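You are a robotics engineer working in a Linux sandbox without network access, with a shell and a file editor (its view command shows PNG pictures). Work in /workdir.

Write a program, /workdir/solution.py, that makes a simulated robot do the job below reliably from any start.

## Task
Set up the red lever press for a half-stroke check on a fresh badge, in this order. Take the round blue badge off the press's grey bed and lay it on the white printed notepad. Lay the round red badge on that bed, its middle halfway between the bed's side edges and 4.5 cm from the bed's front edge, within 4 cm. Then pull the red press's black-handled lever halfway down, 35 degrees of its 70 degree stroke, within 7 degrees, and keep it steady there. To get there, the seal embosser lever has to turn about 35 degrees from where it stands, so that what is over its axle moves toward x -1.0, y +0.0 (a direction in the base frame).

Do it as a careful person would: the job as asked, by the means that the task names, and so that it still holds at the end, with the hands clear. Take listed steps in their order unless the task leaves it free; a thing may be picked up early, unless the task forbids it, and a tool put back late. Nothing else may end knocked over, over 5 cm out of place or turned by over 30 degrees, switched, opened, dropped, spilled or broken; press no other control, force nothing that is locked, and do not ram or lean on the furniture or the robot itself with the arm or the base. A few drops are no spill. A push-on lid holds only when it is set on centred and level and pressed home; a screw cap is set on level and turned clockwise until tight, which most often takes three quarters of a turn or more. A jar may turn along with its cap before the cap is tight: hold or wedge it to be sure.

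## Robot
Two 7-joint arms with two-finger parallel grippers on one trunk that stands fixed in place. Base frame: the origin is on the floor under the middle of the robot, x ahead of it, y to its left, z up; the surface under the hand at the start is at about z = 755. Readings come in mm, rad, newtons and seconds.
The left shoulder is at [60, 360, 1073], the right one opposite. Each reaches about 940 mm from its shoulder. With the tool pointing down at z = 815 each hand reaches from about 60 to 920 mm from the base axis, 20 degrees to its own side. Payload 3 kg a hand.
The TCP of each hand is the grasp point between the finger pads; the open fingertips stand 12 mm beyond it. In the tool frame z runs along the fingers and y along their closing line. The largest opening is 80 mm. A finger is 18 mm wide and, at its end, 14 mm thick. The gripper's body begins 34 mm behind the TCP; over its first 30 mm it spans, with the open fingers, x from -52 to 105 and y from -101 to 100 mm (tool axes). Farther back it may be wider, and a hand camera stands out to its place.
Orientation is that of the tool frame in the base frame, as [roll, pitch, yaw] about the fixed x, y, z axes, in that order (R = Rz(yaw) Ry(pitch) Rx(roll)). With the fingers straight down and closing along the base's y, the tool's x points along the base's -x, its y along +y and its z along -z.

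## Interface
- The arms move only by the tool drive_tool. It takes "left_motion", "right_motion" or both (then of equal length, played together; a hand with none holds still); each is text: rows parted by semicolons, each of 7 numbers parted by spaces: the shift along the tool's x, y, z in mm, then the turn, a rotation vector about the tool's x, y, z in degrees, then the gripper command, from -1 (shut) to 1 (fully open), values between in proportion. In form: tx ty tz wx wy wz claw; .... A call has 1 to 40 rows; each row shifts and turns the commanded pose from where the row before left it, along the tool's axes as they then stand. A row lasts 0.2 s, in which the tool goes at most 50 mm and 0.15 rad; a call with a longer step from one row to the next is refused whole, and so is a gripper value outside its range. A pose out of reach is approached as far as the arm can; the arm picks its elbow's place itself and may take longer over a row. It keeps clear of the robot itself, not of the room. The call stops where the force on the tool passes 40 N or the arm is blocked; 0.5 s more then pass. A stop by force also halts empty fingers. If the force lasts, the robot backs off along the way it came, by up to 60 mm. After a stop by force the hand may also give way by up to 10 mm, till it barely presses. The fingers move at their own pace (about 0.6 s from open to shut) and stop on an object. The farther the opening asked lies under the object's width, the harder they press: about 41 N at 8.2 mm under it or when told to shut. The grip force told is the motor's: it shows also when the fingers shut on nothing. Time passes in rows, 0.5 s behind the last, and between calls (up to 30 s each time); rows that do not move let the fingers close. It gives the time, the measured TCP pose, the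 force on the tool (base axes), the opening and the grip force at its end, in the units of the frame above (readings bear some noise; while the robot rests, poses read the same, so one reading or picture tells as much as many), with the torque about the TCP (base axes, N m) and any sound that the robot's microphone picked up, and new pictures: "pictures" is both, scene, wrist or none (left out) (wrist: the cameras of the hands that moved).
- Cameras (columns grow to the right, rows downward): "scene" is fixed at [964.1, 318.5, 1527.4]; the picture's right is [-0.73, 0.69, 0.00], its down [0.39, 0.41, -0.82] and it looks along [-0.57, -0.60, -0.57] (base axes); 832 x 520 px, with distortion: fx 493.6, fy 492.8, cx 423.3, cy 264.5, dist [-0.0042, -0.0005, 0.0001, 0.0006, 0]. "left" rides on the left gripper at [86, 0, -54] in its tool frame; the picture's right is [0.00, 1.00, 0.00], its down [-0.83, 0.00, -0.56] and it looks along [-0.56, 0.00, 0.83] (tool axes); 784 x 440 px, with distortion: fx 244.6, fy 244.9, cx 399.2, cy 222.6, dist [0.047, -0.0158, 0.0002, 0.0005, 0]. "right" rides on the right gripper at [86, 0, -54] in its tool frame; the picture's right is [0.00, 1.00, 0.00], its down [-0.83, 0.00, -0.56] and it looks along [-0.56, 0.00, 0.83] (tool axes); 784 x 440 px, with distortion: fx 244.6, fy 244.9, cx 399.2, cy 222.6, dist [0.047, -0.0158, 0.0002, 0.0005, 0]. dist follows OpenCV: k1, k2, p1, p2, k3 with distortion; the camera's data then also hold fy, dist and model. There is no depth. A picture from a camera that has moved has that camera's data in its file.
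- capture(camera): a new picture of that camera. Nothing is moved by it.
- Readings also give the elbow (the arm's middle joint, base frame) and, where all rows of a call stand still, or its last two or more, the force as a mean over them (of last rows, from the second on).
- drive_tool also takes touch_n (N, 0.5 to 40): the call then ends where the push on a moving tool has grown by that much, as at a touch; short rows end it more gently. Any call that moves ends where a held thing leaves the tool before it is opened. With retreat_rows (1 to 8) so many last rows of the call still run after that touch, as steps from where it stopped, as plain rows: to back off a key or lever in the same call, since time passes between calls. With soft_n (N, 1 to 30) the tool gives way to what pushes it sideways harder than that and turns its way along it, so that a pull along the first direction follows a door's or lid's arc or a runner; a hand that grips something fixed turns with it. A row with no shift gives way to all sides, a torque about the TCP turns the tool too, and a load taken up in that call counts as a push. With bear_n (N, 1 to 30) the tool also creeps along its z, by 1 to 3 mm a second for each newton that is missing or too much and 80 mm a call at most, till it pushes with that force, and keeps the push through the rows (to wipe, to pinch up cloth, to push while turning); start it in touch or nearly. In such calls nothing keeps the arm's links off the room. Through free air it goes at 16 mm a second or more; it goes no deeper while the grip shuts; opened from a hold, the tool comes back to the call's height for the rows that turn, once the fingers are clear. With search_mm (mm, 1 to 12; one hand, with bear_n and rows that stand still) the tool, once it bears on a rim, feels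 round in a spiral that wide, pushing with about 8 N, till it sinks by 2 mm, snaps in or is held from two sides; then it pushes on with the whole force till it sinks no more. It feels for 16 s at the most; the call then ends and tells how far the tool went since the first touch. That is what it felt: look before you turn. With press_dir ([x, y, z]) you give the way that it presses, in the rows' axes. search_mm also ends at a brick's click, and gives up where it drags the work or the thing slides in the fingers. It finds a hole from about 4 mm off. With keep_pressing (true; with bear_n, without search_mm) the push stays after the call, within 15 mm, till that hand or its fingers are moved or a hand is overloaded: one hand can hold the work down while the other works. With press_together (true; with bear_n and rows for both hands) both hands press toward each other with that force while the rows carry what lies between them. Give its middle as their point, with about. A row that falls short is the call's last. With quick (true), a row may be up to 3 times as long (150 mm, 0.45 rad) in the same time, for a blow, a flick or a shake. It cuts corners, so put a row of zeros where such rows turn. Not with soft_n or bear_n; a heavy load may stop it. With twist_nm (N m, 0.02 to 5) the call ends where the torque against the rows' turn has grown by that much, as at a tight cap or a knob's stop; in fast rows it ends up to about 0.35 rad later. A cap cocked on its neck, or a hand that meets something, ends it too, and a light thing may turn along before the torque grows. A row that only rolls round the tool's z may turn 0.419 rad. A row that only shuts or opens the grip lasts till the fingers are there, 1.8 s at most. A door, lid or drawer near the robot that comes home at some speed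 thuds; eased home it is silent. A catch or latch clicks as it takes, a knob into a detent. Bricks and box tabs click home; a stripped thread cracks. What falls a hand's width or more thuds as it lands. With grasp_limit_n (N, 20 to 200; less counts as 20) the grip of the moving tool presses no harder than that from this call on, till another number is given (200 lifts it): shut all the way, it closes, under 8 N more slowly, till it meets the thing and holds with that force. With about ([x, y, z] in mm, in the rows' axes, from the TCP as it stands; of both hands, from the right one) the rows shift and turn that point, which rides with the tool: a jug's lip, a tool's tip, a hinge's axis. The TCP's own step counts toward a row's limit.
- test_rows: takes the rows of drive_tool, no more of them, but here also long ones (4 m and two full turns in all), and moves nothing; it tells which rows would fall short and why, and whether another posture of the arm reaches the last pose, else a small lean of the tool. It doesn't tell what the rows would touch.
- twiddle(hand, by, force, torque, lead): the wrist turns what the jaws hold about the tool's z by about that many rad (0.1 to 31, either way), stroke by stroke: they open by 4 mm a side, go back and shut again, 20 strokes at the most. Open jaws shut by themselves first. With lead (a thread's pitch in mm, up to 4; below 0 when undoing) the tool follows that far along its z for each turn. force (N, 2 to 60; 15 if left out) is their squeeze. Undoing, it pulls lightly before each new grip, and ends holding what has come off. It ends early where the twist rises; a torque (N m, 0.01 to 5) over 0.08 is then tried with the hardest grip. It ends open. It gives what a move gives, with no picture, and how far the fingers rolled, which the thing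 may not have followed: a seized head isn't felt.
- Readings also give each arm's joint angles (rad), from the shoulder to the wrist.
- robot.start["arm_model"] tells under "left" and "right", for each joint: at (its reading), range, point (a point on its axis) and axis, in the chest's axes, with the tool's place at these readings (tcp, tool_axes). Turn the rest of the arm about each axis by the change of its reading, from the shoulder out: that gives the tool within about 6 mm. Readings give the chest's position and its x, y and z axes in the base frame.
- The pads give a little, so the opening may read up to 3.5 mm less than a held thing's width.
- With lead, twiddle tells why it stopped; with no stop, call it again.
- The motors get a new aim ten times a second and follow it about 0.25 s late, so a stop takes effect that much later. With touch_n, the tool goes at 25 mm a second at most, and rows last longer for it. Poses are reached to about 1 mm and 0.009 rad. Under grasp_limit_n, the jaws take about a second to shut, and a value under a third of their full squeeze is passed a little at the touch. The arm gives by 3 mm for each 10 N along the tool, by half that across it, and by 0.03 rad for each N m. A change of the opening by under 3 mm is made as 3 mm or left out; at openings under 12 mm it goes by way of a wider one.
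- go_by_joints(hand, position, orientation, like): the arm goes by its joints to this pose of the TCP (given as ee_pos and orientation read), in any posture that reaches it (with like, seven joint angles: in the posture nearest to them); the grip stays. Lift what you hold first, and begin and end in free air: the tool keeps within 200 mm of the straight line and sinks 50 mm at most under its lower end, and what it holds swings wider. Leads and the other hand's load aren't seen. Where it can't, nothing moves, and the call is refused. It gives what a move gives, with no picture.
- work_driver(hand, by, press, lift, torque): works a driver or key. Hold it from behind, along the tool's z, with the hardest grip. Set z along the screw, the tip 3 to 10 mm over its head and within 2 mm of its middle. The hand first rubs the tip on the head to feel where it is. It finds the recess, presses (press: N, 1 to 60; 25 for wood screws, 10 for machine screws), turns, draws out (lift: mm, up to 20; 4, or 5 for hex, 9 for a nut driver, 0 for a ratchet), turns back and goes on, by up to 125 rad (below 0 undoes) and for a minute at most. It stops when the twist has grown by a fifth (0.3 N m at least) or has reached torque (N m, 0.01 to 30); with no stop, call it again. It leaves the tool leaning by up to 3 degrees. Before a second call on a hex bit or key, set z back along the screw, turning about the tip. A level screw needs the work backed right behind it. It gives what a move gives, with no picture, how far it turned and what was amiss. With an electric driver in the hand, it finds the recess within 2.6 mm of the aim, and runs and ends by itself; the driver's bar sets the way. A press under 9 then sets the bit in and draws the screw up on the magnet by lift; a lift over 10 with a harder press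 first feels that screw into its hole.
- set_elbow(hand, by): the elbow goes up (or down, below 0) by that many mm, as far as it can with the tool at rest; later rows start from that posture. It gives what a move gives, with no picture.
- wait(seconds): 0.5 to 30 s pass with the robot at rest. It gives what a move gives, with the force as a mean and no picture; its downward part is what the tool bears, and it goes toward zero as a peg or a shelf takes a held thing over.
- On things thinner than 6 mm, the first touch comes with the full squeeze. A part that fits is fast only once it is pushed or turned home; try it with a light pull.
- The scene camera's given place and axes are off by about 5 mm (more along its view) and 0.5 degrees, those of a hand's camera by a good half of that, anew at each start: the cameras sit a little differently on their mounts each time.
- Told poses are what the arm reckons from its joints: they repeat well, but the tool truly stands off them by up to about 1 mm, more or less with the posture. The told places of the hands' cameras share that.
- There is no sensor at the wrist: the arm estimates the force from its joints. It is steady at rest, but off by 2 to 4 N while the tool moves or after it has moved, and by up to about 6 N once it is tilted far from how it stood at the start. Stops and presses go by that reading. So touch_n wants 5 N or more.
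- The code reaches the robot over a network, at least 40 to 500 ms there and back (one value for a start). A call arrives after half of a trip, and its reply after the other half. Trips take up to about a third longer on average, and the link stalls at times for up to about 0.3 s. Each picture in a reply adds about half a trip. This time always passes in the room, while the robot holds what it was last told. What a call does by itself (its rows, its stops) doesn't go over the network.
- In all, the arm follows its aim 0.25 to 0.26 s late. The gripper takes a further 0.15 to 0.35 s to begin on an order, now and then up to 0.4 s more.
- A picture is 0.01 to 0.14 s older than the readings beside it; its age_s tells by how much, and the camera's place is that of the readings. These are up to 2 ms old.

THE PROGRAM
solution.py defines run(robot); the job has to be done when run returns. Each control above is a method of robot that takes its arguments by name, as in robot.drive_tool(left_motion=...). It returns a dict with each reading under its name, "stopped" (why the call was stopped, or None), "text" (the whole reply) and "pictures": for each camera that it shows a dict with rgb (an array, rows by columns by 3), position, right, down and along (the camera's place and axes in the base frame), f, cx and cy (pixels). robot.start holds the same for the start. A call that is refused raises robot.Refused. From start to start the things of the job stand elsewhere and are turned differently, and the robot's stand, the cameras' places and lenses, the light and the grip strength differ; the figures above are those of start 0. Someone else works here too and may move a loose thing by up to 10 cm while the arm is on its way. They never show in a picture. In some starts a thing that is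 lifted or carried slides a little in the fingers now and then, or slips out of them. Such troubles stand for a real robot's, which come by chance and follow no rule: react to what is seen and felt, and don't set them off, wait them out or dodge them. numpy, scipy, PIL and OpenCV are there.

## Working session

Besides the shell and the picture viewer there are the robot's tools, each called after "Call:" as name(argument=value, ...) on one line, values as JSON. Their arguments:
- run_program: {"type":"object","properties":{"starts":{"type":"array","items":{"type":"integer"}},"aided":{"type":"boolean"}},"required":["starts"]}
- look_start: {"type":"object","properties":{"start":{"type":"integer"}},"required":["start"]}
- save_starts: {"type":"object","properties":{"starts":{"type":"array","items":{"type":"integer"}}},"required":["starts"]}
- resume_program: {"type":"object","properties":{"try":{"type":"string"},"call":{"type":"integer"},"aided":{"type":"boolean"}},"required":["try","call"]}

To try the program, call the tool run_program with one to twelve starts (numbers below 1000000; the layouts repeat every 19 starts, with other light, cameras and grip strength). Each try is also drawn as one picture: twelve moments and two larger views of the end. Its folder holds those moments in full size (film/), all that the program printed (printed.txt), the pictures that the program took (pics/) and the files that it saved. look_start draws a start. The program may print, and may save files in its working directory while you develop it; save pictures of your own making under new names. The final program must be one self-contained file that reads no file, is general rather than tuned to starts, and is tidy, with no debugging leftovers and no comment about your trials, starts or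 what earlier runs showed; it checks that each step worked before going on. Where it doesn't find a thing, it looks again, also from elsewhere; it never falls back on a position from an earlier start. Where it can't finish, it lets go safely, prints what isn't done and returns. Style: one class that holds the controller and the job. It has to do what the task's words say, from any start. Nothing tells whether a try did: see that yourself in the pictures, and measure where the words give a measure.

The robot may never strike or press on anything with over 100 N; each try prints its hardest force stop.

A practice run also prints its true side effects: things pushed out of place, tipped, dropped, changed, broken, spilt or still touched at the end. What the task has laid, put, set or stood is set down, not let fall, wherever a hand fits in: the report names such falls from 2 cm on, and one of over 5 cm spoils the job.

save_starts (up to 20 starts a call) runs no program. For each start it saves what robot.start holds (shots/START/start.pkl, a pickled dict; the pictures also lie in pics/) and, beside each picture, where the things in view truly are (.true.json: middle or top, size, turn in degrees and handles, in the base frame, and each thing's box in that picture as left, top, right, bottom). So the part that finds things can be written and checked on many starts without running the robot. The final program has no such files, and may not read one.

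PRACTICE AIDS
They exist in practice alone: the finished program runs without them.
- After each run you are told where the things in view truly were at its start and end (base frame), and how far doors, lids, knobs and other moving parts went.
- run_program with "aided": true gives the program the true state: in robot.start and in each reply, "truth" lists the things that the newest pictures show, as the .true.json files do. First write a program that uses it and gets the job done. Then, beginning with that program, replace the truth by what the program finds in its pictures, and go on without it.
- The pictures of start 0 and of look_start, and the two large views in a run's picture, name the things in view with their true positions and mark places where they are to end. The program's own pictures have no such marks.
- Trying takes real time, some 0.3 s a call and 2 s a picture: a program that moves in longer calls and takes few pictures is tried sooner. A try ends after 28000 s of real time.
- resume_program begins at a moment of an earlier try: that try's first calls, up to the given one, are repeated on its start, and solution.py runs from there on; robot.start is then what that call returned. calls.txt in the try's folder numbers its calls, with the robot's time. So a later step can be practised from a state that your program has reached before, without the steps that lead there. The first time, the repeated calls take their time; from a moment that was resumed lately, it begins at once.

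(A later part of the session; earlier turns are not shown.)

```bash
cd /workdir && wc -l core.py shim.py && cat core.py
```

```text
  785 core.py
   53 shim.py
  838 total
"""Swap the badge on the red lever press and set its lever to half stroke.

Lengths are in mm and angles in degrees. A hand pose is (x, y, z, yaw, lean): the TCP in the base
frame, the turn about the vertical, and how far the fingers point forward from straight down.
The press's frame stands on the table under the middle of the bed's front edge, x toward the column.
"""
import cv2
import numpy as np
from scipy import optimize
from scipy.spatial.transform import Rotation

TABLE = 755.0
TRAVEL_Z = TABLE + 440.0
WORK_CENTRE, WORK_REACH = np.array([520.0, -120.0, TABLE]), 480.0

BADGE_RADIUS, BADGE_FACE, BADGE_THICK = 29.0, 27.0, 8.0
PAD_SIZE, PAD_THICK = (140.0, 100.0), 6.0

BED_HEIGHT = 40.0
BED = ((0, 154), (-60, 60), (BED_HEIGHT, BED_HEIGHT))
PRESS_BASE = ((-2, 232), (-61, 61), (3, 39))
PRESS_COLUMN = ((156, 218), (-34.5, 34.5), (39, 130))
PRESS_HEAD = ((90, 206), (-34.5, 34.5), (97, 166))
PRESS_LABEL = ((90, 90), (-28, 28), (125, 146))
UPRIGHT_LEVER = ((130, 160), (-70, -35), (114, 380))
BADGE_SEAT = np.array([44.0, 0.0, BED_HEIGHT])
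PIVOT = np.array([145.0, -54.0, 129.0])
HANDLE_SPAN, HANDLE_GRIP, HANDLE_WIDTH = (150.0, 250.0), 230.0, 25.0
HALF_STROKE = 35.0

# Boxes in the tool frame: open fingers, body, front block, camera, wrist.
HAND = np.array([((-9, 9), (40, 55), (-8, 12)), ((-9, 9), (-55, -40), (-8, 12)),
                 ((-10, 10), (40, 66), (-36, -8)), ((-10, 10), (-66, -40), (-36, -8)),
                 ((-23, 23), (-101, 101), (-150, -36)), ((-52, -20), (-18, 18), (-80, -34)),
                 ((20, 111), (-14, 14), (-110, -47)), ((-52, 52), (-52, 52), (-270, -100))], float)
FINGER_TIP, FINGER_HALF_WIDTH = 12.0, 9.0
FINGERS_DOWN = np.diag([-1.0, 1.0, -1.0])
OPEN, SHUT = 1.0, -1.0

GRASP_LEAN = 15.0    # keeps the hand's front block off the press's head
GRASP_DEPTH = 50.0   # deepest place on the bed where the hand still fits over a badge
DRAG_LEAN, DRAG_DEPTH = 42.0, 96.0
CARRY_Z = TABLE + BED_HEIGHT + 12.0
LANE = -45.0         # this far before the bed the hand may turn freely
TOUCH_N = 6.0


# ---------------------------------------------------------------- geometry

def turned(axis, degrees):
    return Rotation.from_euler(axis, degrees, degrees=True).as_matrix()


def tool_axes(pose):
    return turned("z", pose[3]) @ turned("y", -pose[4]) @ FINGERS_DOWN


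def backed_off(pose, distance):
    """The pose drawn back along the fingers."""
    return pose - np.r_[tool_axes(pose)[:, 2] * distance, 0.0, 0.0]


def at_height(pose, z):
    return np.r_[pose[:2], z, pose[3:]]


def grasp_pose(spot, yaw):
    """The pose whose fingertips stand either side of a spot and just touch the surface there."""
    axes = tool_axes([0, 0, 0, yaw, GRASP_LEAN])
    lowest = axes @ [FINGER_HALF_WIDTH, 0.0, FINGER_TIP]
    return np.r_[spot[:2] - axes[:2, 2] * FINGER_TIP, spot[2] - lowest[2], yaw, GRASP_LEAN]


def between(poses, step, turn_step, ease=False):
    """Poses along straight legs through the given ones, the first left out."""
    path = []
    for start, end in zip(poses, poses[1:]):
        span = max(np.linalg.norm((end - start)[:3]) / step, np.linalg.norm((end - start)[3:]) / turn_step)
        shares = np.linspace(0, 1, max(1, int(np.ceil(span * (1.5 if ease else 1.0)))) + 1)[1:]
        path += [start + (end - start) * (s * s * (3 - 2 * s) if ease else s) for s in shares]
    return path


def corners(box):
    return np.array([(x, y, z) for x in box[0] for y in box[1] for z in box[2]], float)


def box_surface(box, step=8.0):
    ticks = [np.linspace(low, high, int((high - low) / step) + 2) for low, high in box]
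    points = np.stack(np.meshgrid(*ticks), -1).reshape(-1, 3)
    return np.unique(points[(points[:, :, None] == np.array(box)).any((1, 2))], axis=0)


def from_frame(frame, points):
    """Base-frame places of points given in a frame (x, y, turn) that stands on the table."""
    return np.asarray(points, float) @ turned("z", frame[2]).T + [frame[0], frame[1], TABLE]


def to_frame(frame, points):
    return (np.asarray(points, float) - [frame[0], frame[1], TABLE]) @ turned("z", frame[2])


def over(box, points, margin=0.0):
    """Whether points lie within a box's footprint, grown by a margin."""
    limits = np.array(box[:2], float)
    return ((points[..., :2] > limits[:, 0] - margin) & (points[..., :2] < limits[:, 1] + margin)).all(-1)


def clearance(poses, points):
    """Least distance between the hand at any of the poses and the points; below 0 where they meet."""
    middles, halves, least = HAND.mean(2), np.ptp(HAND, axis=2) / 2, np.inf
    for pose in poses:
        local = (points - pose[:3]) @ tool_axes(pose)
        local = local[(np.abs(local[:, :2]) < 150).all(1)]
        if len(local):
            gaps = np.abs(local[:, None] - middles) - halves
            least = min(least, (np.linalg.norm(gaps.clip(0), axis=-1) + gaps.max(-1).clip(None, 0)).min())
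    return least


# ---------------------------------------------------------------- vision

def prepare(pic, on_hand):
    """A picture with its colour cast taken out and the hand's own fingers masked."""
    rgb = np.asarray(pic["rgb"], np.float32)[..., :3]
    greys = rgb[::4, ::4].reshape(-1, 3)
    greys = greys[(greys.min(1) > 35) & (greys.max(1) < 245) & (greys.min(1) > 0.6 * greys.max(1))]
    cast = np.median(greys / greys.mean(1, keepdims=True), 0) if len(greys) > 200 else np.ones(3)
    clear = np.ones(rgb.shape[:2], np.uint8)
    if on_hand:
        rows, cols = np.indices(clear.shape)
        side, low = np.abs(cols - pic["cx"]) / pic["f"], (rows - pic["cy"]) / pic["f"]
        clear[(low > 0.22) & (side > 0.34) & (side < 0.65 + 1.3 * (low - 0.22))] = 0
        clear[low > 0.68] = 0
    return dict(pic, position=np.asarray(pic["position"], float), colour=(rgb / cast).astype(np.float32), clear=clear)


def project(pic, points):
    """Pixels of base-frame points; NaN for points outside the lens's field."""
    rel = np.asarray(points, float) - pic["position"]
    depth = rel @ np.asarray(pic["along"], float)
    depth = np.where(depth > 5.0, depth, np.nan)
    x = rel @ np.asarray(pic["right"], float) / depth
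    y = rel @ np.asarray(pic["down"], float) / depth
    k1, k2, p1, p2, k3 = pic.get("dist", np.zeros(5))
    r2 = x * x + y * y
    gain = np.where(r2 < 3.6, 1 + r2 * (k1 + r2 * (k2 + r2 * k3)), np.nan)
    u = x * gain + 2 * p1 * x * y + p2 * (r2 + 2 * x * x)
    v = y * gain + p1 * (r2 + 2 * y * y) + 2 * p2 * x * y
    return np.stack([pic["f"] * u + pic["cx"], pic.get("fy", pic["f"]) * v + pic["cy"]], -1)


def sample(pic, points):
    """Colours at a 2-D array of points, and which of them the picture shows."""
    uv = np.nan_to_num(project(pic, points), nan=-9.0).astype(np.float32)
    colours = cv2.remap(pic["colour"], uv, None, cv2.INTER_LINEAR, borderMode=cv2.BORDER_REPLICATE)
    return colours, cv2.remap(pic["clear"], uv, None, cv2.INTER_NEAREST) > 0


def level_grid(centre, z, half, step):
    """Points of a level square; rows run along x and columns along y."""
    ticks = np.arange(-round(half / step), round(half / step) + 1) * step
    x, y = np.meshgrid(centre[0] + ticks, centre[1] + ticks, indexing="ij")
    return np.stack([x, y, np.full_like(x, z)], -1)


def tint(colours, name):
    """How red or blue colours are: about 0 for grey, up to 1 for the pure colour."""
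    red, green, blue = colours[..., 0], colours[..., 1], colours[..., 2]
    if name == "blue":
        return np.clip((blue - (red + green) / 2) / (blue + 12.0), 0.0, 1.0)
    not_yellow = np.clip(2.0 - 5.0 * (green - blue) / (red - blue + 8.0).clip(8.0), 0.0, 1.0)
    return np.clip((red - np.maximum(green, blue)) / (red + 12.0), 0.0, 1.0) * not_yellow


def camera_shift(views):
    """How far a hand's camera sits off its told place (tool axes), from the seams between the open
    white fingers and their dark pads. Each view is (picture, TCP, tool axes)."""
    seam = np.vstack([np.linspace((9, 49.2, 10), (9, 48.7, -4.4), 8), np.linspace((7, 48.7, -5.4), (-7, 48.7, -5.4), 8)])
    seam = np.vstack([seam, seam * [1, -1, 1]])
    outward = np.sign(seam * [0, 1, 0])
    shift = np.zeros(3)
    for step, count in ((1.5, 9), (0.3, 6)):
        ticks = np.arange(-count, count + 1) * step
        shifts = shift + np.stack(np.meshgrid(ticks, ticks, ticks), -1).reshape(-1, 3)
        contrasts = []
        for pic, place, axes in views:
            shell, pad = (sample(pic, place + (seam + side * outward - shifts[:, None]) @ axes.T)[0].mean(-1)
                          for side in (0.5 + 0.6 * step, -0.5 - 0.6 * step))
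            contrasts.append(np.tanh(np.log((shell + 20.0) / (pad + 20.0))))
        edges = np.min(contrasts, 0).reshape(len(shifts), 4, -1).mean(-1)
        score = edges.mean(1) + edges.min(1) - (shifts ** 2).sum(1) / 1500.0
        shift = shifts[score.argmax()]
    return shift if score.max() > 0.3 else np.zeros(3)


def fit_badge(pic, name, centre):
    """Fit a level circle to the edge between a badge's face and its white rim: (centre, quality)."""
    angles = np.linspace(0, 2 * np.pi, 48, endpoint=False)
    spokes = np.stack([np.cos(angles), np.sin(angles), 0 * angles], -1)
    radii = np.arange(12.0, 42.0, 0.5)
    centre = np.array(centre, float)
    for _ in range(3):
        colours, seen = sample(pic, centre + spokes[:, None] * radii[:, None])
        strength = tint(colours, name)
        face = np.percentile(strength[:, radii < 22], 75)
        falls = (strength[:, :-1] > 0.62 * face) & (strength[:, 1:] <= 0.62 * face) & seen[:, 1:] & (radii[1:] > 18)
        found = falls.any(1)
        if face < 0.2 or found.sum() < 20:
            return centre, 0.0
        edge = centre[:2] + spokes[found, :2] * (radii[falls.argmax(1)][found, None] + 0.25)
        fit = optimize.least_squares(lambda c: np.linalg.norm(edge - c[:2], axis=1) - c[2],
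                                     [*centre[:2], BADGE_FACE], loss="cauchy", f_scale=0.8)
        centre[:2] = fit.x[:2]
    slack = 0.9 + np.linalg.norm(centre - pic["position"]) / pic["f"] / 3
    roundness = np.sum(np.abs(fit.fun) < slack) / len(angles)
    return centre, roundness * np.exp(-((fit.x[2] - BADGE_FACE) / 5.0) ** 2)


def badge_fits(pic, name, near, z, reach):
    """Circle fits to the badge-sized patches of that colour at height z."""
    step = 2.0
    grid = level_grid(near, z, reach + 40, step)
    colours, seen = sample(pic, grid)
    distance = np.linalg.norm(level_grid((0, 0), 0, 36, step), axis=-1)
    face, rim = (distance > 10) & (distance < 23), (distance > 27) & (distance < 34)
    match = cv2.filter2D(tint(colours, name) * seen, -1, (face / face.sum() - rim / rim.sum()).astype(np.float32))
    peaks = np.argwhere((match > 0.08) & (match == cv2.dilate(match, np.ones((15, 15)))))
    return [fit_badge(pic, name, grid[row, col]) for row, col in sorted(peaks, key=lambda p: -match[tuple(p)])[:8]]


def fit_pad(pic, near, reach):
    """The best pale rectangle of the notepad's size on the table: ((x, y, turn), quality)."""
    step = 2.0
    grid = level_grid(near, TABLE + PAD_THICK, reach + 100, step)
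    colours, seen = sample(pic, grid)
    light = cv2.GaussianBlur(np.log(colours.mean(-1) + 10.0), (0, 0), 0.7)
    grey = (colours.min(-1) + 5.0) / (colours.max(-1) + 5.0) > 0.68
    layers = np.dstack([light, seen, grey]).astype(np.float32)
    size, (long, short) = len(grid), (round(side / 2 / step) for side in PAD_SIZE)
    best = None, -np.inf
    for turn in np.arange(0.0, 180.0, 3.0):
        warp = cv2.getRotationMatrix2D(((size - 1) / 2,) * 2, -turn, 1.0)
        light, seen, grey = cv2.split(cv2.warpAffine(layers, warp, (size, size)))
        sides, shown = [], []
        for axis, offset, window in ((0, long, (2 * short - 5, 1)), (1, short, (1, 2 * long - 5))):
            valid = ((np.roll(seen, 2, axis) > 0.99) & (np.roll(seen, -2, axis) > 0.99)).astype(np.float32)
            wide, narrow = (np.roll(light, -gap, axis) - np.roll(light, gap, axis) for gap in (2, 1))
            share = cv2.blur(valid, window)
            for sign in (1, -1):
                edge = 0.75 * np.clip(sign * wide / 0.15, -0.5, 1.0) + 0.25 * np.tanh(sign * narrow / 0.25)
                sides.append(np.roll((cv2.blur(edge * valid, window) + 0.04) / (share + 0.1), sign * offset, axis))
                shown.append(np.roll(share, sign * offset, axis))
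        inside = (2 * short - 6, 2 * long - 6)
        pale = np.minimum(1.0, 1.3 * cv2.blur(grey * seen, inside) / (cv2.blur(seen, inside) + 1e-3))
        score = (np.mean(sides, 0) + np.min(sides, 0)) / 2 * (np.mean(shown, 0) > 0.5) * pale
        row, col = np.unravel_index(score.argmax(), score.shape)
        if score[row, col] > best[1]:
            x, y = grid[0, 0, :2] + step * (cv2.invertAffineTransform(warp) @ [col, row, 1.0])[::-1]
            best = np.array([x, y, turn]), float(score[row, col])
    return best


def fit_press(pic, guess):
    """Match the outline of the press's red body to a picture: ((x, y, turn), quality)."""
    parts = [(corners(box), red) for box, red in
             ((PRESS_BASE, 1), (BED, 0), (PRESS_COLUMN, 1), (PRESS_HEAD, 1), (PRESS_LABEL, 0))]
    zoom = 2
    redness = cv2.resize(tint(pic["colour"], "red") * pic["clear"], None, fx=zoom, fy=zoom)
    evidence = np.clip((redness - 0.28) / 0.12, -1, 1).astype(np.float32)

    def agreement(press):
        mask = np.zeros(evidence.shape, np.uint8)
        for points, red in parts:
            uv = (project(pic, from_frame(press, points)) + 0.5) * zoom - 0.5
            uv = uv[np.isfinite(uv).all(1)]
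            if len(uv) > 2:
                cv2.fillConvexPoly(mask, cv2.convexHull(np.round(uv * 16).astype(np.int32)), red, shift=4)
        mean = cv2.mean(evidence, mask)[0]
        return mean * cv2.countNonZero(mask), mean

    seeds = [np.add(guess, (dx, dy, turn))
             for dx in range(-80, 21, 20) for dy in (-30, 0, 30) for turn in range(-30, 31, 15)]
    press = max(seeds, key=lambda seed: agreement(seed)[0])
    for size in (8.0, 3.0):
        simplex = press + np.vstack([np.zeros(3), np.diag([size, size, size / 2])])
        press = optimize.minimize(lambda p: -agreement(p)[0], press, method="Nelder-Mead",
                                  options=dict(initial_simplex=simplex, xatol=0.1, fatol=5.0)).x
    return press, agreement(press)[1]


def fit_lever(pic, press):
    """The lever's angle, from where a side view shows its dark handle: (angle, quality)."""
    angles = np.arange(-8.0, 76.0, 0.5)
    reach = np.linspace(HANDLE_SPAN[0] + 8, HANDLE_SPAN[1] - 8, 15)
    offsets = np.array([-19.0, -7.0, 0.0, 7.0, 19.0])
    scores = []
    for angle in angles:
        line = from_frame(press, PIVOT + reach[:, None] * turned("y", -angle)[:, 2])
        across = np.cross(line - pic["position"], line[-1] - line[0])
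        across /= np.linalg.norm(across, axis=1, keepdims=True)
        colours, seen = sample(pic, line[:, None] + across[:, None] * offsets[:, None])
< truncated lines 307-483 >
...st_seen() is its noted place.
        """
        sweep = [(x, y) for x in (430.0, 620.0) for y in ((0, 250, -200) if hand == "left" else (-400, -150, -600))]
        for lookout in [None] + sweep:
            if lookout is not None:
                self.travel(hand, self.overhead(lookout))
            cameras = [hand] if lookout is not None else [hand, "left" if hand == "right" else "right", "scene"]
            if any(spot(self.look(camera), WORK_CENTRE, WORK_REACH) for camera in cameras):
                self.travel(hand, self.overhead(last_seen()))
                if spot(self.look(hand), last_seen(), 120.0):
                    return
        raise Unfinished(f"the {what} was not found")

    def find_badge(self, hand, name):
        self.search(hand, f"{name} badge", lambda *view: self.spot_badge(view[0], name, *view[1:]), lambda: self.badge[name])

    def find_pad(self, hand):
        self.search(hand, "notepad", self.spot_pad, lambda: self.pad)

    def find_press(self):
        """Find the press by the blue badge on its bed, and measure it from the front."""
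        self.find_badge("right", "blue")
        guess = np.r_[self.badge["blue"][:2] - BADGE_SEAT[:2], 0.0]
        for back, side, height in ((40.0, 0.0, 260.0), (60.0, -40.0, 330.0), (80.0, 30.0, 290.0)):
            self.travel("right", np.r_[from_frame(guess, (-back, side, height)), 0.0, 5.0])
            press, quality = fit_press(self.look("right"), guess)
            if quality > 0.25:
                self.press = press
                return
        raise Unfinished("the red press was not found")

    def map_clutter(self, hand):
        """From an overhead pose, add what stands on the table below to the things to keep clear of."""
        start, pics = self.pose(hand), [self.look(hand)]
        inward = np.sign((360.0 if hand == "left" else -360.0) - start[1]) or 1.0
        for offset in ((0.0, 80.0 * inward), (-70.0, 0.0)):
            self.move(hand, start + np.r_[offset, 0.0, 0.0, 0.0])
            pics.append(self.look(hand))
        points = raised_points(pics, start, 280.0)
        points = points[~over(PRESS_BASE, to_frame(self.press, points), 15.0) & (points[:, 2] > TABLE + 25)]
        self.clutter = np.vstack([self.clutter, points])

    # ------------------------------------------------------------ planning

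    def to_lane(self, pose, sidestep=0.0):
        """Poses at carrying height that lead from over a pose out to the free lane before the press."""
        x, y, _ = to_frame(self.press, pose[:3])
        stops = [(x, y)]
        if x > LANE:
            stops += [(x, y + np.sign(y) * sidestep), (LANE, y + np.sign(y) * sidestep)]
        z = CARRY_Z + grasp_pose(np.zeros(3), 0.0)[2]
        return [np.r_[from_frame(self.press, (*stop, 0.0))[:2], z, pose[3:]] for stop in stops]

    def plan(self, hand, spot, via=()):
        """The grasp pose at a spot whose yaw best clears the surroundings, and its way to the lane."""
        if over(PRESS_BASE, to_frame(self.press, spot)):
            pose = grasp_pose(spot, self.press[2])
            return pose, self.to_lane(pose)
        boxes = (PRESS_BASE, PRESS_COLUMN, PRESS_HEAD, UPRIGHT_LEVER)
        body = from_frame(self.press, np.vstack([box_surface(box) for box in boxes]))
        seat = self.to_lane(grasp_pose(from_frame(self.press, BADGE_SEAT), self.press[2]))[-1]
        options = []
        for yaw in np.arange(-135.0, 136.0, 15.0):
            pose = grasp_pose(spot, yaw)
            for sidestep in (0.0, 80.0):
                way = self.to_lane(pose, sidestep)
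                swept = between([backed_off(pose, 200.0), pose, *way, seat], 25.0, 15.0)
                cost = (2 * max(0.0, 18.0 - clearance(swept, body)) + max(0.0, 18.0 - clearance(swept, self.clutter))
                        + abs(yaw - self.press[2]) / 20 + sidestep / 40)
                options.append((cost, pose, way))
        options.sort(key=lambda option: option[0])
        for _, pose, way in options[:12]:
            if self.in_reach(hand, [*via, backed_off(pose, 60.0), pose]):
                return pose, way
        return options[0][1:]

    # ------------------------------------------------------------ badges

    def draw_out(self, hand, spot):
        """Slide a badge forward from under the press's head with one fingertip; the hand passes beside the head."""
        x, y, _ = to_frame(self.press, spot)
        side = 1.0 if y >= 0 else -1.0
        attitude = np.r_[self.press[2], DRAG_LEAN]
        tip = tool_axes(np.r_[0, 0, 0, attitude]) @ [FINGER_HALF_WIDTH, -45.0 * side, FINGER_TIP]
        depth = min(x - 5.0, DRAG_DEPTH)

        def finger_at(along, lift):
            point = (along, side * max(abs(y), 12.0), BED_HEIGHT + BADGE_THICK + lift)
            return np.r_[from_frame(self.press, point) - tip, attitude]

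        self.move(hand, finger_at(0.0, 70.0), finger_at(depth - 30.0, 8.0))
        if not self.feel(hand, finger_at(depth, 6.0), step=4.0) and self.feel(hand, finger_at(depth, -5.0)):
            start = self.pose(hand)
            pull = np.r_[turned("z", self.press[2])[:, 0] * (BADGE_SEAT[0] - 4.0 - x), 0.0, 0.0]
            self.follow(hand, between([start, start + pull], 4.0, 2.0), bear_n=8.0,
                        press_dir=(-self.frame(hand)[1][2]).tolist())
        here = self.pose(hand)
        self.move(hand, at_height(here, here[2] + 8.0), finger_at(0.0, 70.0), step=20.0)

    def pick(self, hand, name):
        """Close in on a badge, looking again on the way, and grip it. Its way to the lane, or None."""
        for _ in range(8):
            spot = self.badge[name]
            buried = spot[2] > TABLE + BED_HEIGHT / 2 and to_frame(self.press, spot)[0] > GRASP_DEPTH
            pose, way = self.plan(hand, from_frame(self.press, BADGE_SEAT) if buried else spot)
            if np.abs(self.pose(hand) - backed_off(pose, 130.0))[[0, 1, 3]].max() > 120.0 or not self.is_free(hand, pose):
                self.travel(hand, backed_off(pose, 130.0))
            for distance in (130.0, 45.0):
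                if not self.move(hand, backed_off(pose, distance)):
                    return None
                if not self.spot_badge(self.look(hand), name, spot, 130.0):
                    return None
                if np.linalg.norm(self.badge[name] - spot) > 8.0:
                    self.move(hand, backed_off(pose, 130.0))
                    break
            else:
                if not buried:
                    return way if self.close_on(hand, grasp_pose(self.badge[name], pose[3])) else None
                self.draw_out(hand, self.badge[name])
                self.move(hand, backed_off(pose, 130.0))
                if not self.spot_badge(self.look(hand), name, spot, 130.0):
                    return None
        return None

    def is_free(self, hand, pose):
        """Whether the hand can go straight to the look-out above a grasp pose."""
        boxes = (PRESS_COLUMN, PRESS_HEAD, UPRIGHT_LEVER)
        body = from_frame(self.press, np.vstack([box_surface(box) for box in boxes]))
        swept = between([self.pose(hand), backed_off(pose, 130.0)], 25.0, 15.0)
        return clearance(swept, np.vstack([body, self.clutter])) > 15.0

    def close_on(self, hand, pose):
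        """Feel for the surface with the open fingers and shut them on the badge just above it."""
        if self.feel(hand, backed_off(pose, 12.0), step=5.0):
            return False
        self.move(hand, at_height(pose, pose[2] + 10.0), step=10.0)
        if not self.feel(hand, at_height(pose, pose[2] - 10.0)) or self.pose(hand)[2] > pose[2] + 6.5:
            return False
        self.move(hand, at_height(pose, self.pose(hand)[2] + 0.8))
        self.grip(hand, SHUT)
        return self.holds(hand, 2 * BADGE_RADIUS)

    def carry(self, hand, *poses):
        return self.move(hand, *poses, step=25.0) and self.holds(hand, 2 * BADGE_RADIUS)

    def set_down(self, hand, pose):
        """Lower the held badge till it rests, and let go. False where it was lost before that."""
        if not self.feel(hand, at_height(pose, pose[2] + 8.0), step=5.0):
            self.feel(hand, at_height(pose, pose[2] - 8.0))
        rested = self.holds(hand, 2 * BADGE_RADIUS)
        self.grip(hand, OPEN)
        self.move(hand, backed_off(self.pose(hand), 130.0), step=30.0)
        return rested

    def bring_to_pad(self, hand, way):
        """Carry the held badge over the notepad, following it if it was moved, and set it down."""
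        for _ in range(4):
            aim = self.pad
            pose, way_in = self.plan(hand, np.r_[aim[:2], TABLE + PAD_THICK], via=way)
            if not self.carry(hand, *way, *way_in[::-1]):
                return False
            way = way_in
            if not (self.spot_pad(self.look(hand), aim, 120.0)
                    or any(self.spot_pad(self.look(camera), aim, 130.0)
                           for camera in ("left" if hand == "right" else "right", "scene"))):
                if not self.carry(hand, backed_off(way[0], 110.0)):
                    return False
                self.spot_pad(self.look(hand), aim, 130.0)
            if np.linalg.norm(self.pad[:2] - aim[:2]) < 10.0:
                break
        return self.carry(hand, way[0]) and self.set_down(hand, pose)

    def bring_to_bed(self, hand, way):
        pose, way_in = self.plan(hand, from_frame(self.press, BADGE_SEAT))
        return self.carry(hand, *way, *way_in[::-1]) and self.set_down(hand, pose)

    def lies_right(self, pic, name):
        """Whether a picture shows the badge at the place that the job asks for."""
        if name == "blue":
            return (self.spot_pad(pic, self.pad, 120.0) and self.spot_badge(pic, name, self.pad, 130.0)
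                    and self.on_pad(self.badge[name], 3.0 - BADGE_RADIUS))
        seat = from_frame(self.press, BADGE_SEAT)
        return self.spot_badge(pic, name, seat, 130.0) and np.linalg.norm(self.badge[name] - seat) < 15.0

    def transfer(self, hand, name, bring):
        """Pick a badge up and bring it to its place, as often as it takes till it is seen to lie there."""
        for _ in range(8):
            way = self.pick(hand, name)
            if way is not None and bring(hand, way):
                if self.lies_right(self.look(hand), name):
                    return
                self.travel(hand, self.overhead(self.pose(hand)))
                if self.lies_right(self.look(hand), name):
                    return
            self.let_go(hand)
            self.rise(hand)
            if name == "blue":
                self.find_pad(hand)
            self.find_badge(hand, name)
        raise Unfinished(f"the {name} badge could not be laid in its place")

    def let_go(self, hand):
        """Open the hand, after lowering a held badge onto whatever is below it."""
        if self.holds(hand, 2 * BADGE_RADIUS):
            self.feel(hand, at_height(self.pose(hand), TABLE), step=3.0)
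        if self.claw[hand] != OPEN:
            self.grip(hand, OPEN)

    # ------------------------------------------------------------ lever

    def handle_pose(self, angle):
        """The pose that holds the end of the handle, in line with the lever."""
        return np.r_[from_frame(self.press, PIVOT + HANDLE_GRIP * turned("y", -angle)[:, 2]), self.press[2], angle]

    def lever_angle(self, hand):
        """Measure the lever from high at its side, where the pale table lies behind the handle."""
        for lookout in ((110.0, -125.0, 535.0), (40.0, -150.0, 500.0), (150.0, -90.0, 500.0)):
            self.travel(hand, np.r_[from_frame(self.press, lookout), self.press[2] + 90.0, -10.0])
            angle, quality = fit_lever(self.look(hand), self.press)
            if quality > 0.4:
                return angle
        raise Unfinished("the lever's handle was not found")

    def pull(self, hand, angle):
        """Grip the handle where it stands and lead it along its arc to half stroke."""
        pose = self.handle_pose(angle)
        self.travel(hand, backed_off(pose, 70.0))
        if self.feel(hand, pose, step=5.0):
            return False
        self.grip(hand, SHUT)
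        if not self.holds(hand, HANDLE_WIDTH):
            return False
        arc = np.linspace(angle, HALF_STROKE, int(abs(HALF_STROKE - angle)) + 2)[1:]
        return self.follow(hand, [self.handle_pose(a) for a in arc]) and self.holds(hand, HANDLE_WIDTH)

    def set_lever(self, hand):
        """Pull the lever halfway. If it stays there by itself the hand leaves it; if not, the hand holds it."""
        angle, sprang_back = self.lever_angle(hand), 0
        for _ in range(5):
            pulled = self.pull(hand, angle)
            if pulled:
                self.wait(4.0)
                if sprang_back >= 2:
                    return
            self.grip(hand, OPEN)
            self.move(hand, backed_off(self.pose(hand), 70.0), step=20.0)
            angle = self.lever_angle(hand)
            if abs(angle - HALF_STROKE) < 3.5:
                self.wait(3.0)
                later, quality = fit_lever(self.look(hand), self.press)
                if quality > 0.3 and abs(later - angle) < 1.5:
                    return
                angle = self.lever_angle(hand)
            sprang_back += pulled
        raise Unfinished("the lever did not stay at half stroke")

    # ------------------------------------------------------------ the whole

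    def hand_for(self, spot):
        """The hand on the same side of the press as a spot."""
        return "left" if spot[1] > self.press[1] else "right"

    def work(self):
        for hand in ("left", "right"):
            self.calibrate(hand)
        self.find_press()

        self.find_pad("right")
        hand = self.hand_for(self.pad)
        if hand != "right":
            self.park("right")
            self.find_pad(hand)
        self.map_clutter(hand)
        self.transfer(hand, "blue", self.bring_to_pad)
        self.park(hand)
        self.todo.pop(0)

        self.find_badge("left", "red")
        hand = self.hand_for(self.badge["red"])
        if hand != "left":
            self.park("left")
            self.find_badge(hand, "red")
        self.map_clutter(hand)
        self.transfer(hand, "red", self.bring_to_bed)
        self.park(hand)
        self.todo.pop(0)

        self.set_lever("right")
        self.todo.pop(0)

    def run(self):
        try:
            self.work()
        except (Unfinished, self.robot.Refused) as trouble:
            print(f"Stopped: {trouble}. Not done: {'; '.join(self.todo)}.")
            for hand in ("left", "right"):
                try:
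                    self.let_go(hand)
                    self.rise(hand)
                except self.robot.Refused as refusal:
                    print(f"The {hand} hand could not be drawn back: {refusal}")
        else:
            print("Done: blue badge on the notepad, red badge on the bed, lever at half stroke.")


def run(robot):
    PressJob(robot).run()
```

```bash
cd /workdir && cat shim.py && ls runs && cat runs/004_start4/log.txt
```

```text
_LOG = []
def _wrap():
    import functools, time
    def fmt(v):
        if isinstance(v, dict): return '{..}'
        if isinstance(v, np.ndarray): return str(np.round(v, 1).tolist()) if v.size < 7 else f'arr{v.shape}'
        if isinstance(v, (float, np.floating)): return f'{v:.2f}'
        if isinstance(v, (list, tuple)): return '(' + ','.join(fmt(x) for x in (v if len(v) < 5 else [v[0], '..', v[-1]])) + ')'
        if callable(v): return 'fn'
        return str(v)
    g = globals()
    for n in ('fit_pad', 'fit_press', 'fit_lever', 'camera_shift'):
        def mk(f, n=n):
            def w(*a, **k):
                t = time.process_time(); r = f(*a, **k); _LOG.append(f'    {n} -> {fmt(r)} cpu {time.process_time()-t:.1f}'); return r
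            return w
        g[n] = mk(g[n])
    for n in ('spot_badge', 'plan', 'draw_out', 'pick', 'close_on', 'set_down', 'lies_right', 'pull', 'search', 'in_reach', 'look'):
        def mk(f, n=n):
            def w(self, *a, **k):
                t = time.process_time(); r = f(self, *a, **k)
                extra = fmt(self.badge[a[1]]) if n == 'spot_badge' else ''
                if n == 'plan': r_ = (r[0], len(r[1]))
                elif n == 'pick': r_ = r is not None
                else: r_ = r
                _LOG.append(f'  {n}{fmt(a if n != "in_reach" else a[1][-1])} -> {fmt(r_)} {extra} cpu {time.process_time()-t:.1f}'); return r
            return w
        setattr(PressJob, n, mk(getattr(PressJob, n)))
    class Spy:
        def __init__(s, r): s._r = r; s.start = r.start; s.Refused = r.Refused; s.n = 0; s.T = {}
        def __getattr__(s, n):
            f = getattr(s._r, n)
            def w(**k):
                s.n += 1; r = f(**k)
                if n == 'drive_tool':
                    h = 'left' if 'left_motion' in k else 'right'
                    _LOG.append(f"#{s.n} t{r['clock']} {h[0]} n{k[h+'_motion'].count(';')+1} {[x for x in k if 'motion' not in x]} p{r[h+'_ee_pos']} F{r[h+'_force']} w{r[h+'_gripper_width']} q{np.round(r[h+'_joint angles'],2).tolist()} {'STOP '+r['stopped'][:110] if r['stopped'] else ''}")
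                if n == 'test_rows' and 'every row' not in r['text']: _LOG.append('  TEST ' + r['text'][:300])
                if n == 'capture': _LOG.append(f"#{s.n} capture {k['camera']}")
                for t in r.get('truth') or []:
                    if t['name'] in ('blue badge blank', 'red badge blank', 'pad of statements') and s.T.get(t['name']) != (t['centre'], t['tilt']):
                        s.T[t['name']] = (t['centre'], t['tilt']); _LOG.append(f"  TRUTH {t['name']} {t['centre']} tilt {t['tilt']}")
                return r
            return w
    return Spy
_Spy = _wrap()
def run(robot):
    try:
        PressJob(_Spy(robot)).run()
    finally:
        open('log.txt', 'w').write('\n'.join(_LOG) + '\n')
002_start1
003_start0
003_start11
003_start15
003_start16
003_start2
003_start4
004_start0
004_start4
#1 t2.8 l n11 [] p[350.0, 339.6, 1244.6] F[3.6, 1.4, 1.0] w79.9 q[0.31, -0.84, -0.14, 2.34, -0.11, 1.64, 0.21] 
  TRUTH blue badge blank [596.0, -150.0, 799.0] tilt 0
  TRUTH pad of statements [604.0, -465.0, 758.0] tilt 0
  TRUTH red badge blank [531.0, 89.0, 759.0] tilt 0
#2 capture left
  look(left) -> {..}  cpu 0.0
    camera_shift -> [-2.4, 0.3, 4.8] cpu 0.1
#3 t5.0 r n7 [] p[350.2, -500.2, 1244.9] F[0.9, 0.0, -0.3] w79.9 q[-0.04, -0.76, -0.26, 2.28, -0.18, 1.61, -0.24] 
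#4 capture right
  look(right) -> {..}  cpu 0.0
    camera_shift -> [2.4, -0.9, -5.7] cpu 0.1
#5 capture right
  look(right) -> {..}  cpu 0.0
  spot_badge({..},blue,[520.0, -120.0, 755.0],480.00) -> True [596.7, -149.0, 795.0] cpu 0.1
#6 t9.2 r n16 [] p[580.7, -147.9, 1195.1] F[-0.6, -0.2, 1.1] w79.9 q[0.2, 0.14, 0.17, 1.54, 0.05, 1.66, 0.37] 
#7 capture right
  look(right) -> {..}  cpu 0.1
  spot_badge({..},blue,[596.7, -149.0, 795.0],120.00) -> True [596.6, -149.0, 795.0] cpu 0.0
  search(right,blue badge,fn,fn) -> None  cpu 0.2
#8 t11.9 r n10 [] p[512.6, -149.1, 1015.2] F[0.9, 0.2, -0.2] w79.9 q[0.22, -0.11, 0.22, 2.37, -0.01, 0.8, 0.45] 
#9 capture right
  look(right) -> {..}  cpu 0.0
    fit_press -> ([555.6, -148.5, -0.0],0.75) cpu 0.3
#10 capture right
  look(right) -> {..}  cpu 0.0
    fit_pad -> ([604.1, -461.1, 96.0],0.93) cpu 1.2
#11 t15.6 r n7 [] p[511.9, -149.4, 1195.3] F[0.3, -0.9, -0.4] w79.9 q[0.22, -0.25, 0.2, 2.04, 0.02, 1.27, 0.42] 
#12 t18.6 r n12 [] p[590.1, -460.7, 1195.6] F[0.9, -1.0, -0.8] w79.9 q[-0.04, 0.07, -0.14, 1.63, -0.03, 1.65, -0.18] 
#13 capture right
  look(right) -> {..}  cpu 0.0
    fit_pad -> ([604.3, -463.1, 96.0],0.93) cpu 0.2
  search(right,notepad,fn,fn) -> None  cpu 1.4
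#14 capture right
  look(right) -> {..}  cpu 0.0
#15 t20.3 r n3 [] p[590.5, -379.7, 1195.5] F[0.9, -0.3, -0.3] w79.9 q[0.04, 0.04, -0.07, 1.66, -0.0, 1.64, -0.04] 
#16 capture right
  look(right) -> {..}  cpu 0.0
#17 t21.8 r n4 [] p[519.3, -461.8, 1195.6] F[0.9, 1.0, -0.3] w79.9 q[-0.04, -0.16, -0.15, 1.89, -0.06, 1.61, -0.18] 
#18 capture right
  look(right) -> {..}  cpu 0.0
  plan(right,[596.6, -149.0, 795.0]) -> ([593.5, -149.0, 808.9, -0.0, 15.0],3)  cpu 0.0
#19 t27.0 r n20 [] p[559.4, -148.7, 934.3] F[-0.9, 1.0, 0.2] w79.9 q[0.16, 0.12, 0.24, 2.4, -0.32, 0.41, 0.67] 
#20 t27.8 r n1 [] p[559.4, -149.1, 934.9] F[0.2, 0.0, 1.2] w79.9 q[0.16, 0.11, 0.23, 2.4, -0.32, 0.4, 0.67] 
#21 capture right
  look(right) -> {..}  cpu 0.0
  spot_badge({..},blue,[596.6, -149.0, 795.0],130.00) -> True [595.9, -149.3, 795.0] cpu 0.1
#22 t29.1 r n3 [] p[582.0, -148.8, 851.9] F[-0.2, 0.5, 1.1] w79.9 q[0.22, 0.36, 0.12, 2.31, -0.52, 0.26, 0.82] 
#23 capture right
  look(right) -> {..}  cpu 0.0
  spot_badge({..},blue,[596.6, -149.0, 795.0],130.00) -> True [596.4, -149.3, 795.0] cpu 0.1
#24 t31.2 r n7 ['touch_n'] p[590.9, -149.8, 821.1] F[0.2, -0.3, 0.7] w79.9 q[0.26, 0.45, 0.07, 2.26, -0.57, 0.21, 0.86] 
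#25 t32.0 r n1 [] p[592.5, -149.7, 818.8] F[-0.9, 0.6, 0.0] w79.9 q[0.26, 0.46, 0.07, 2.26, -0.57, 0.21, 0.86] 
#26 t34.5 r n14 ['touch_n'] p[593.1, -150.0, 809.5] F[0.2, 0.6, 0.0] w79.9 q[0.27, 0.48, 0.05, 2.25, -0.58, 0.18, 0.88] STOP stopped in row 10 (right hand): the force on the tool changed by as much as was asked; the commanded pose now 
#27 t35.3 r n1 [] p[593.9, -148.6, 809.5] F[-0.6, 0.3, 0.6] w79.9 q[0.27, 0.49, 0.05, 2.25, -0.58, 0.18, 0.88] 
#28 t37.0 r n1 [] p[593.6, -148.5, 810.5] F[-1.5, -0.1, 4.8] w55.8 q[0.27, 0.48, 0.05, 2.25, -0.58, 0.19, 0.88] 
  close_on(right,[593.3, -149.3, 808.9, -0.0, 15.0]) -> True  cpu 0.0
  pick(right,blue) -> True  cpu 0.2
  in_reach[602.8, -460.4, 774.9, -60.0, 15.0] -> True  cpu 0.0
  plan(right,[604.3, -463.1, 761.0]) -> ([602.8, -460.4, 774.9, -60.0, 15.0],3)  cpu 0.8
#30 t45.0 r n33 [] p[602.2, -460.5, 822.3] F[-0.5, 0.5, -1.8] w55.8 q[0.11, 0.42, -0.28, 2.31, -0.35, 0.28, 1.23] 
  TRUTH blue badge blank [602.0, -464.0, 811.0] tilt 0
#31 capture right
  look(right) -> {..}  cpu 0.0
    fit_pad -> ([604.3, -463.1, 96.0],0.59) cpu 0.1
#32 t46.0 r n1 [] p[602.8, -460.8, 820.2] F[0.6, 1.3, 0.4] w55.8 q[0.11, 0.43, -0.28, 2.3, -0.35, 0.28, 1.24] 
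  TRUTH blue badge blank [603.0, -464.0, 809.0] tilt 0
#33 t48.1 r n8 ['touch_n'] p[602.5, -460.6, 782.6] F[-0.5, -0.1, -0.5] w55.8 q[0.08, 0.53, -0.26, 2.28, -0.37, 0.2, 1.27] 
  TRUTH blue badge blank [603.0, -463.0, 771.0] tilt 0
#34 t50.2 r n11 ['touch_n'] p[602.7, -460.0, 776.7] F[0.6, -1.3, -0.9] w55.8 q[0.08, 0.55, -0.26, 2.27, -0.37, 0.19, 1.27] STOP stopped in row 8 (right hand): the force on the tool changed by as much as was asked; the commanded pose now l
  TRUTH blue badge blank [603.0, -463.0, 765.0] tilt 0
#35 t51.6 r n1 [] p[602.3, -459.9, 776.9] F[0.6, 0.9, -0.5] w79.9 q[0.09, 0.55, -0.27, 2.27, -0.38, 0.19, 1.28] 
  TRUTH blue badge blank [603.0, -464.0, 765.0] tilt 0
#36 t53.6 r n7 [] p[585.7, -431.1, 902.3] F[-0.4, 0.0, -1.2] w79.9 q[0.16, 0.18, -0.27, 2.39, -0.38, 0.46, 1.26] 
  set_down(right,[602.8, -460.4, 774.9, -60.0, 15.0]) -> True  cpu 0.0
#37 capture right
  look(right) -> {..}  cpu 0.0
    fit_pad -> ([604.3, -463.1, 96.0],0.94) cpu 0.1
  spot_badge({..},blue,[604.3, -463.1, 96.0],130.00) -> True [603.9, -462.1, 761.0] cpu 0.0
  lies_right({..},blue) -> True  cpu 0.1
#38 t56.6 r n11 [] p[581.0, -427.2, 1194.9] F[0.1, -1.6, -1.2] w79.9 q[0.18, -0.22, -0.21, 2.03, -0.29, 1.19, 1.1] 
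#39 t60.0 r n14 [] p[350.1, -499.0, 1244.7] F[0.7, 1.1, 0.1] w79.9 q[0.26, -0.84, -0.43, 2.27, -0.32, 1.66, -0.07] 
#40 capture left
  look(left) -> {..}  cpu 0.0
  spot_badge({..},red,[520.0, -120.0, 755.0],480.00) -> True [531.0, 90.6, 755.0] cpu 0.2
#41 t63.2 l n12 [] p[516.2, 90.2, 1194.8] F[2.0, 1.4, 0.6] w79.9 q[0.43, 0.02, 0.07, 1.69, 0.1, 1.61, 0.49] 
#42 capture left
  look(left) -> {..}  cpu 0.0
  spot_badge({..},red,[531.0, 90.6, 755.0],120.00) -> True [532.8, 90.6, 755.0] cpu 0.1
  search(left,red badge,fn,fn) -> None  cpu 0.3
#43 capture left
  look(left) -> {..}  cpu 0.0
#44 t64.7 l n3 [] p[515.9, 170.1, 1194.3] F[0.9, 2.5, 1.1] w79.9 q[0.36, -0.09, 0.0, 1.82, 0.08, 1.6, 0.36] 
#45 capture left
  look(left) -> {..}  cpu 0.0
#46 t66.1 l n4 [] p[445.3, 90.1, 1195.0] F[2.6, 1.2, 0.7] w79.9 q[0.44, -0.17, 0.11, 1.92, 0.13, 1.58, 0.54] 
#47 capture left
  look(left) -> {..}  cpu 0.0
  in_reach[532.8, 87.5, 768.9, 90.0, 15.0] -> True  cpu 0.0
  plan(left,[532.8, 90.6, 755.0]) -> ([532.8, 87.5, 768.9, 90.0, 15.0],3)  cpu 0.3
#49 t71.4 l n19 [] p[533.2, 54.4, 894.8] F[0.6, 1.3, 1.1] w79.9 q[1.39, 0.5, -0.8, 2.04, 0.18, 0.9, 2.07] 
#50 capture left
  look(left) -> {..}  cpu 0.0
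  spot_badge({..},red,[532.8, 90.6, 755.0],130.00) -> True [530.4, 90.7, 755.0] cpu 0.1
#51 t72.8 l n3 [] p[532.9, 76.2, 812.0] F[2.4, 0.7, 1.4] w79.9 q[1.42, 0.72, -0.83, 2.07, 0.46, 0.77, 1.89] 
#52 capture left
  look(left) -> {..}  cpu 0.0
  spot_badge({..},red,[532.8, 90.6, 755.0],130.00) -> True [530.3, 91.2, 755.0] cpu 0.1
#53 t74.9 l n7 ['touch_n'] p[530.0, 85.2, 780.3] F[1.4, 2.1, -0.3] w79.9 q[1.38, 0.77, -0.77, 2.09, 0.5, 0.69, 1.87] 
#54 t75.7 l n1 [] p[530.2, 87.2, 779.5] F[1.5, 1.2, 0.4] w79.9 q[1.37, 0.77, -0.77, 2.09, 0.5, 0.69, 1.86] 
#55 t78.0 l n14 ['touch_n'] p[530.3, 88.0, 769.4] F[2.8, 1.7, 2.4] w79.9 q[1.35, 0.79, -0.75, 2.08, 0.51, 0.68, 1.85] STOP stopped in row 9 (left hand): the force on the tool changed by as much as was asked; the commanded pose now li
#56 t78.7 l n1 [] p[530.3, 87.9, 770.5] F[1.9, 2.1, 1.7] w79.9 q[1.35, 0.79, -0.75, 2.08, 0.51, 0.68, 1.86] 
#57 t80.4 l n1 [] p[530.3, 87.9, 770.5] F[1.8, 2.2, 1.7] w56.2 q[1.35, 0.79, -0.75, 2.08, 0.51, 0.68, 1.86] 
  TRUTH red badge blank [530.0, 89.0, 759.0] tilt 0
  close_on(left,[530.3, 88.1, 768.9, 90.0, 15.0]) -> True  cpu 0.0
  pick(left,red) -> True  cpu 0.5
  plan(left,[599.6, -148.5, 795.0]) -> ([596.5, -148.5, 808.9, -0.0, 15.0],3)  cpu 0.0
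#58 t87.7 l n33 [] p[597.1, -148.2, 819.4] F[0.7, 1.4, 0.5] w56.2 q[1.14, 0.9, -0.43, 1.54, 0.23, 0.6, 0.71] 
  TRUTH red badge blank [598.0, -149.0, 808.0] tilt 0
#59 t88.4 l n1 ['touch_n'] p[596.4, -148.4, 817.3] F[1.1, 1.2, 0.3] w56.2 q[1.14, 0.9, -0.43, 1.54, 0.23, 0.6, 0.71] 
  TRUTH red badge blank [597.0, -149.0, 806.0] tilt 0
#60 t90.6 l n11 ['touch_n'] p[595.8, -148.4, 810.6] F[2.4, 0.0, 1.3] w56.2 q[1.14, 0.91, -0.42, 1.53, 0.24, 0.59, 0.71] STOP stopped in row 8 (left hand): the force on the tool changed by as much as was asked; the commanded pose now li
  TRUTH red badge blank [597.0, -149.0, 799.0] tilt 0
#61 t91.7 l n1 [] p[595.8, -148.4, 810.5] F[2.1, -0.1, 0.7] w79.9 q[1.14, 0.91, -0.42, 1.53, 0.24, 0.59, 0.71] 
#62 t93.7 l n7 [] p[562.5, -148.9, 935.9] F[2.9, -0.1, -1.4] w79.9 q[1.25, 0.63, -0.5, 1.67, 0.14, 0.73, 0.77] 
  set_down(left,[596.5, -148.5, 808.9, -0.0, 15.0]) -> True  cpu 0.0
#63 capture left
  look(left) -> {..}  cpu 0.0
  spot_badge({..},red,[599.6, -148.5, 795.0],130.00) -> True [598.9, -148.3, 795.0] cpu 0.1
  lies_right({..},red) -> True  cpu 0.1
#64 t96.4 l n10 [] p[563.4, -149.1, 1195.0] F[2.1, 1.2, 0.1] w79.9 q[1.24, 0.47, -0.56, 1.24, 0.07, 1.31, 0.75] 
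#65 t100.8 l n19 [] p[348.6, 339.8, 1246.8] F[1.0, 1.3, -0.3] w79.9 q[1.05, -1.04, -0.51, 2.3, -0.45, 1.8, 0.66] 
#66 t105.5 r n20 [] p[666.1, -274.1, 1290.1] F[0.1, -0.8, -0.7] w79.9 q[0.59, 0.3, -0.5, 1.14, -0.03, 1.75, -1.47] 
#67 capture right
  look(right) -> {..}  cpu 0.0
    fit_lever -> (-0.50,0.97) cpu 0.0
#68 t110.3 r n20 [] p[703.1, -201.6, 1183.3] F[0.4, -0.7, -0.4] w79.9 q[0.77, 0.43, -0.71, 1.3, 0.28, 1.52, 0.08] 
#69 t113.7 r n14 ['touch_n'] p[702.1, -203.8, 1113.3] F[0.4, 1.4, -0.1] w79.9 q[0.8, 0.42, -0.7, 1.5, 0.26, 1.33, 0.08] 
#70 t115.1 r n1 [] p[702.1, -203.2, 1113.5] F[0.6, 2.3, -0.8] w24.8 q[0.8, 0.42, -0.7, 1.5, 0.27, 1.33, 0.08] 
#71 t122.8 r n36 [] p[567.7, -203.3, 1071.5] F[5.1, -2.6, 0.5] w24.8 q[0.84, -0.26, -0.56, 2.5, -0.86, 0.38, 0.99] 
  pull(right,-0.50) -> True  cpu 0.0
#73 t129.4 r n1 [] p[566.2, -202.9, 1070.8] F[1.2, 2.1, 0.9] w79.9 q[0.84, -0.26, -0.56, 2.5, -0.86, 0.38, 0.99] 
#74 t131.2 r n6 [] p[526.5, -202.2, 1130.6] F[-0.2, 0.7, 1.7] w79.9 q[0.84, -0.49, -0.47, 2.53, -0.8, 0.6, 0.93] 
#75 t132.5 r n4 [] p[526.6, -202.5, 1195.1] F[-0.8, 1.6, 1.0] w79.9 q[0.89, -0.56, -0.46, 2.42, -0.72, 0.77, 0.84] 
#76 t137.6 r n22 [] p[666.3, -272.8, 1290.8] F[-0.1, 0.9, -0.5] w79.9 q[0.99, 0.46, -1.15, 1.14, 0.25, 1.77, -1.63] 
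#77 capture right
  look(right) -> {..}  cpu 0.0
    fit_lever -> (37.00,0.80) cpu 0.0
#79 capture right
  look(right) -> {..}  cpu 0.0
    fit_lever -> (36.75,0.80) cpu 0.0
```

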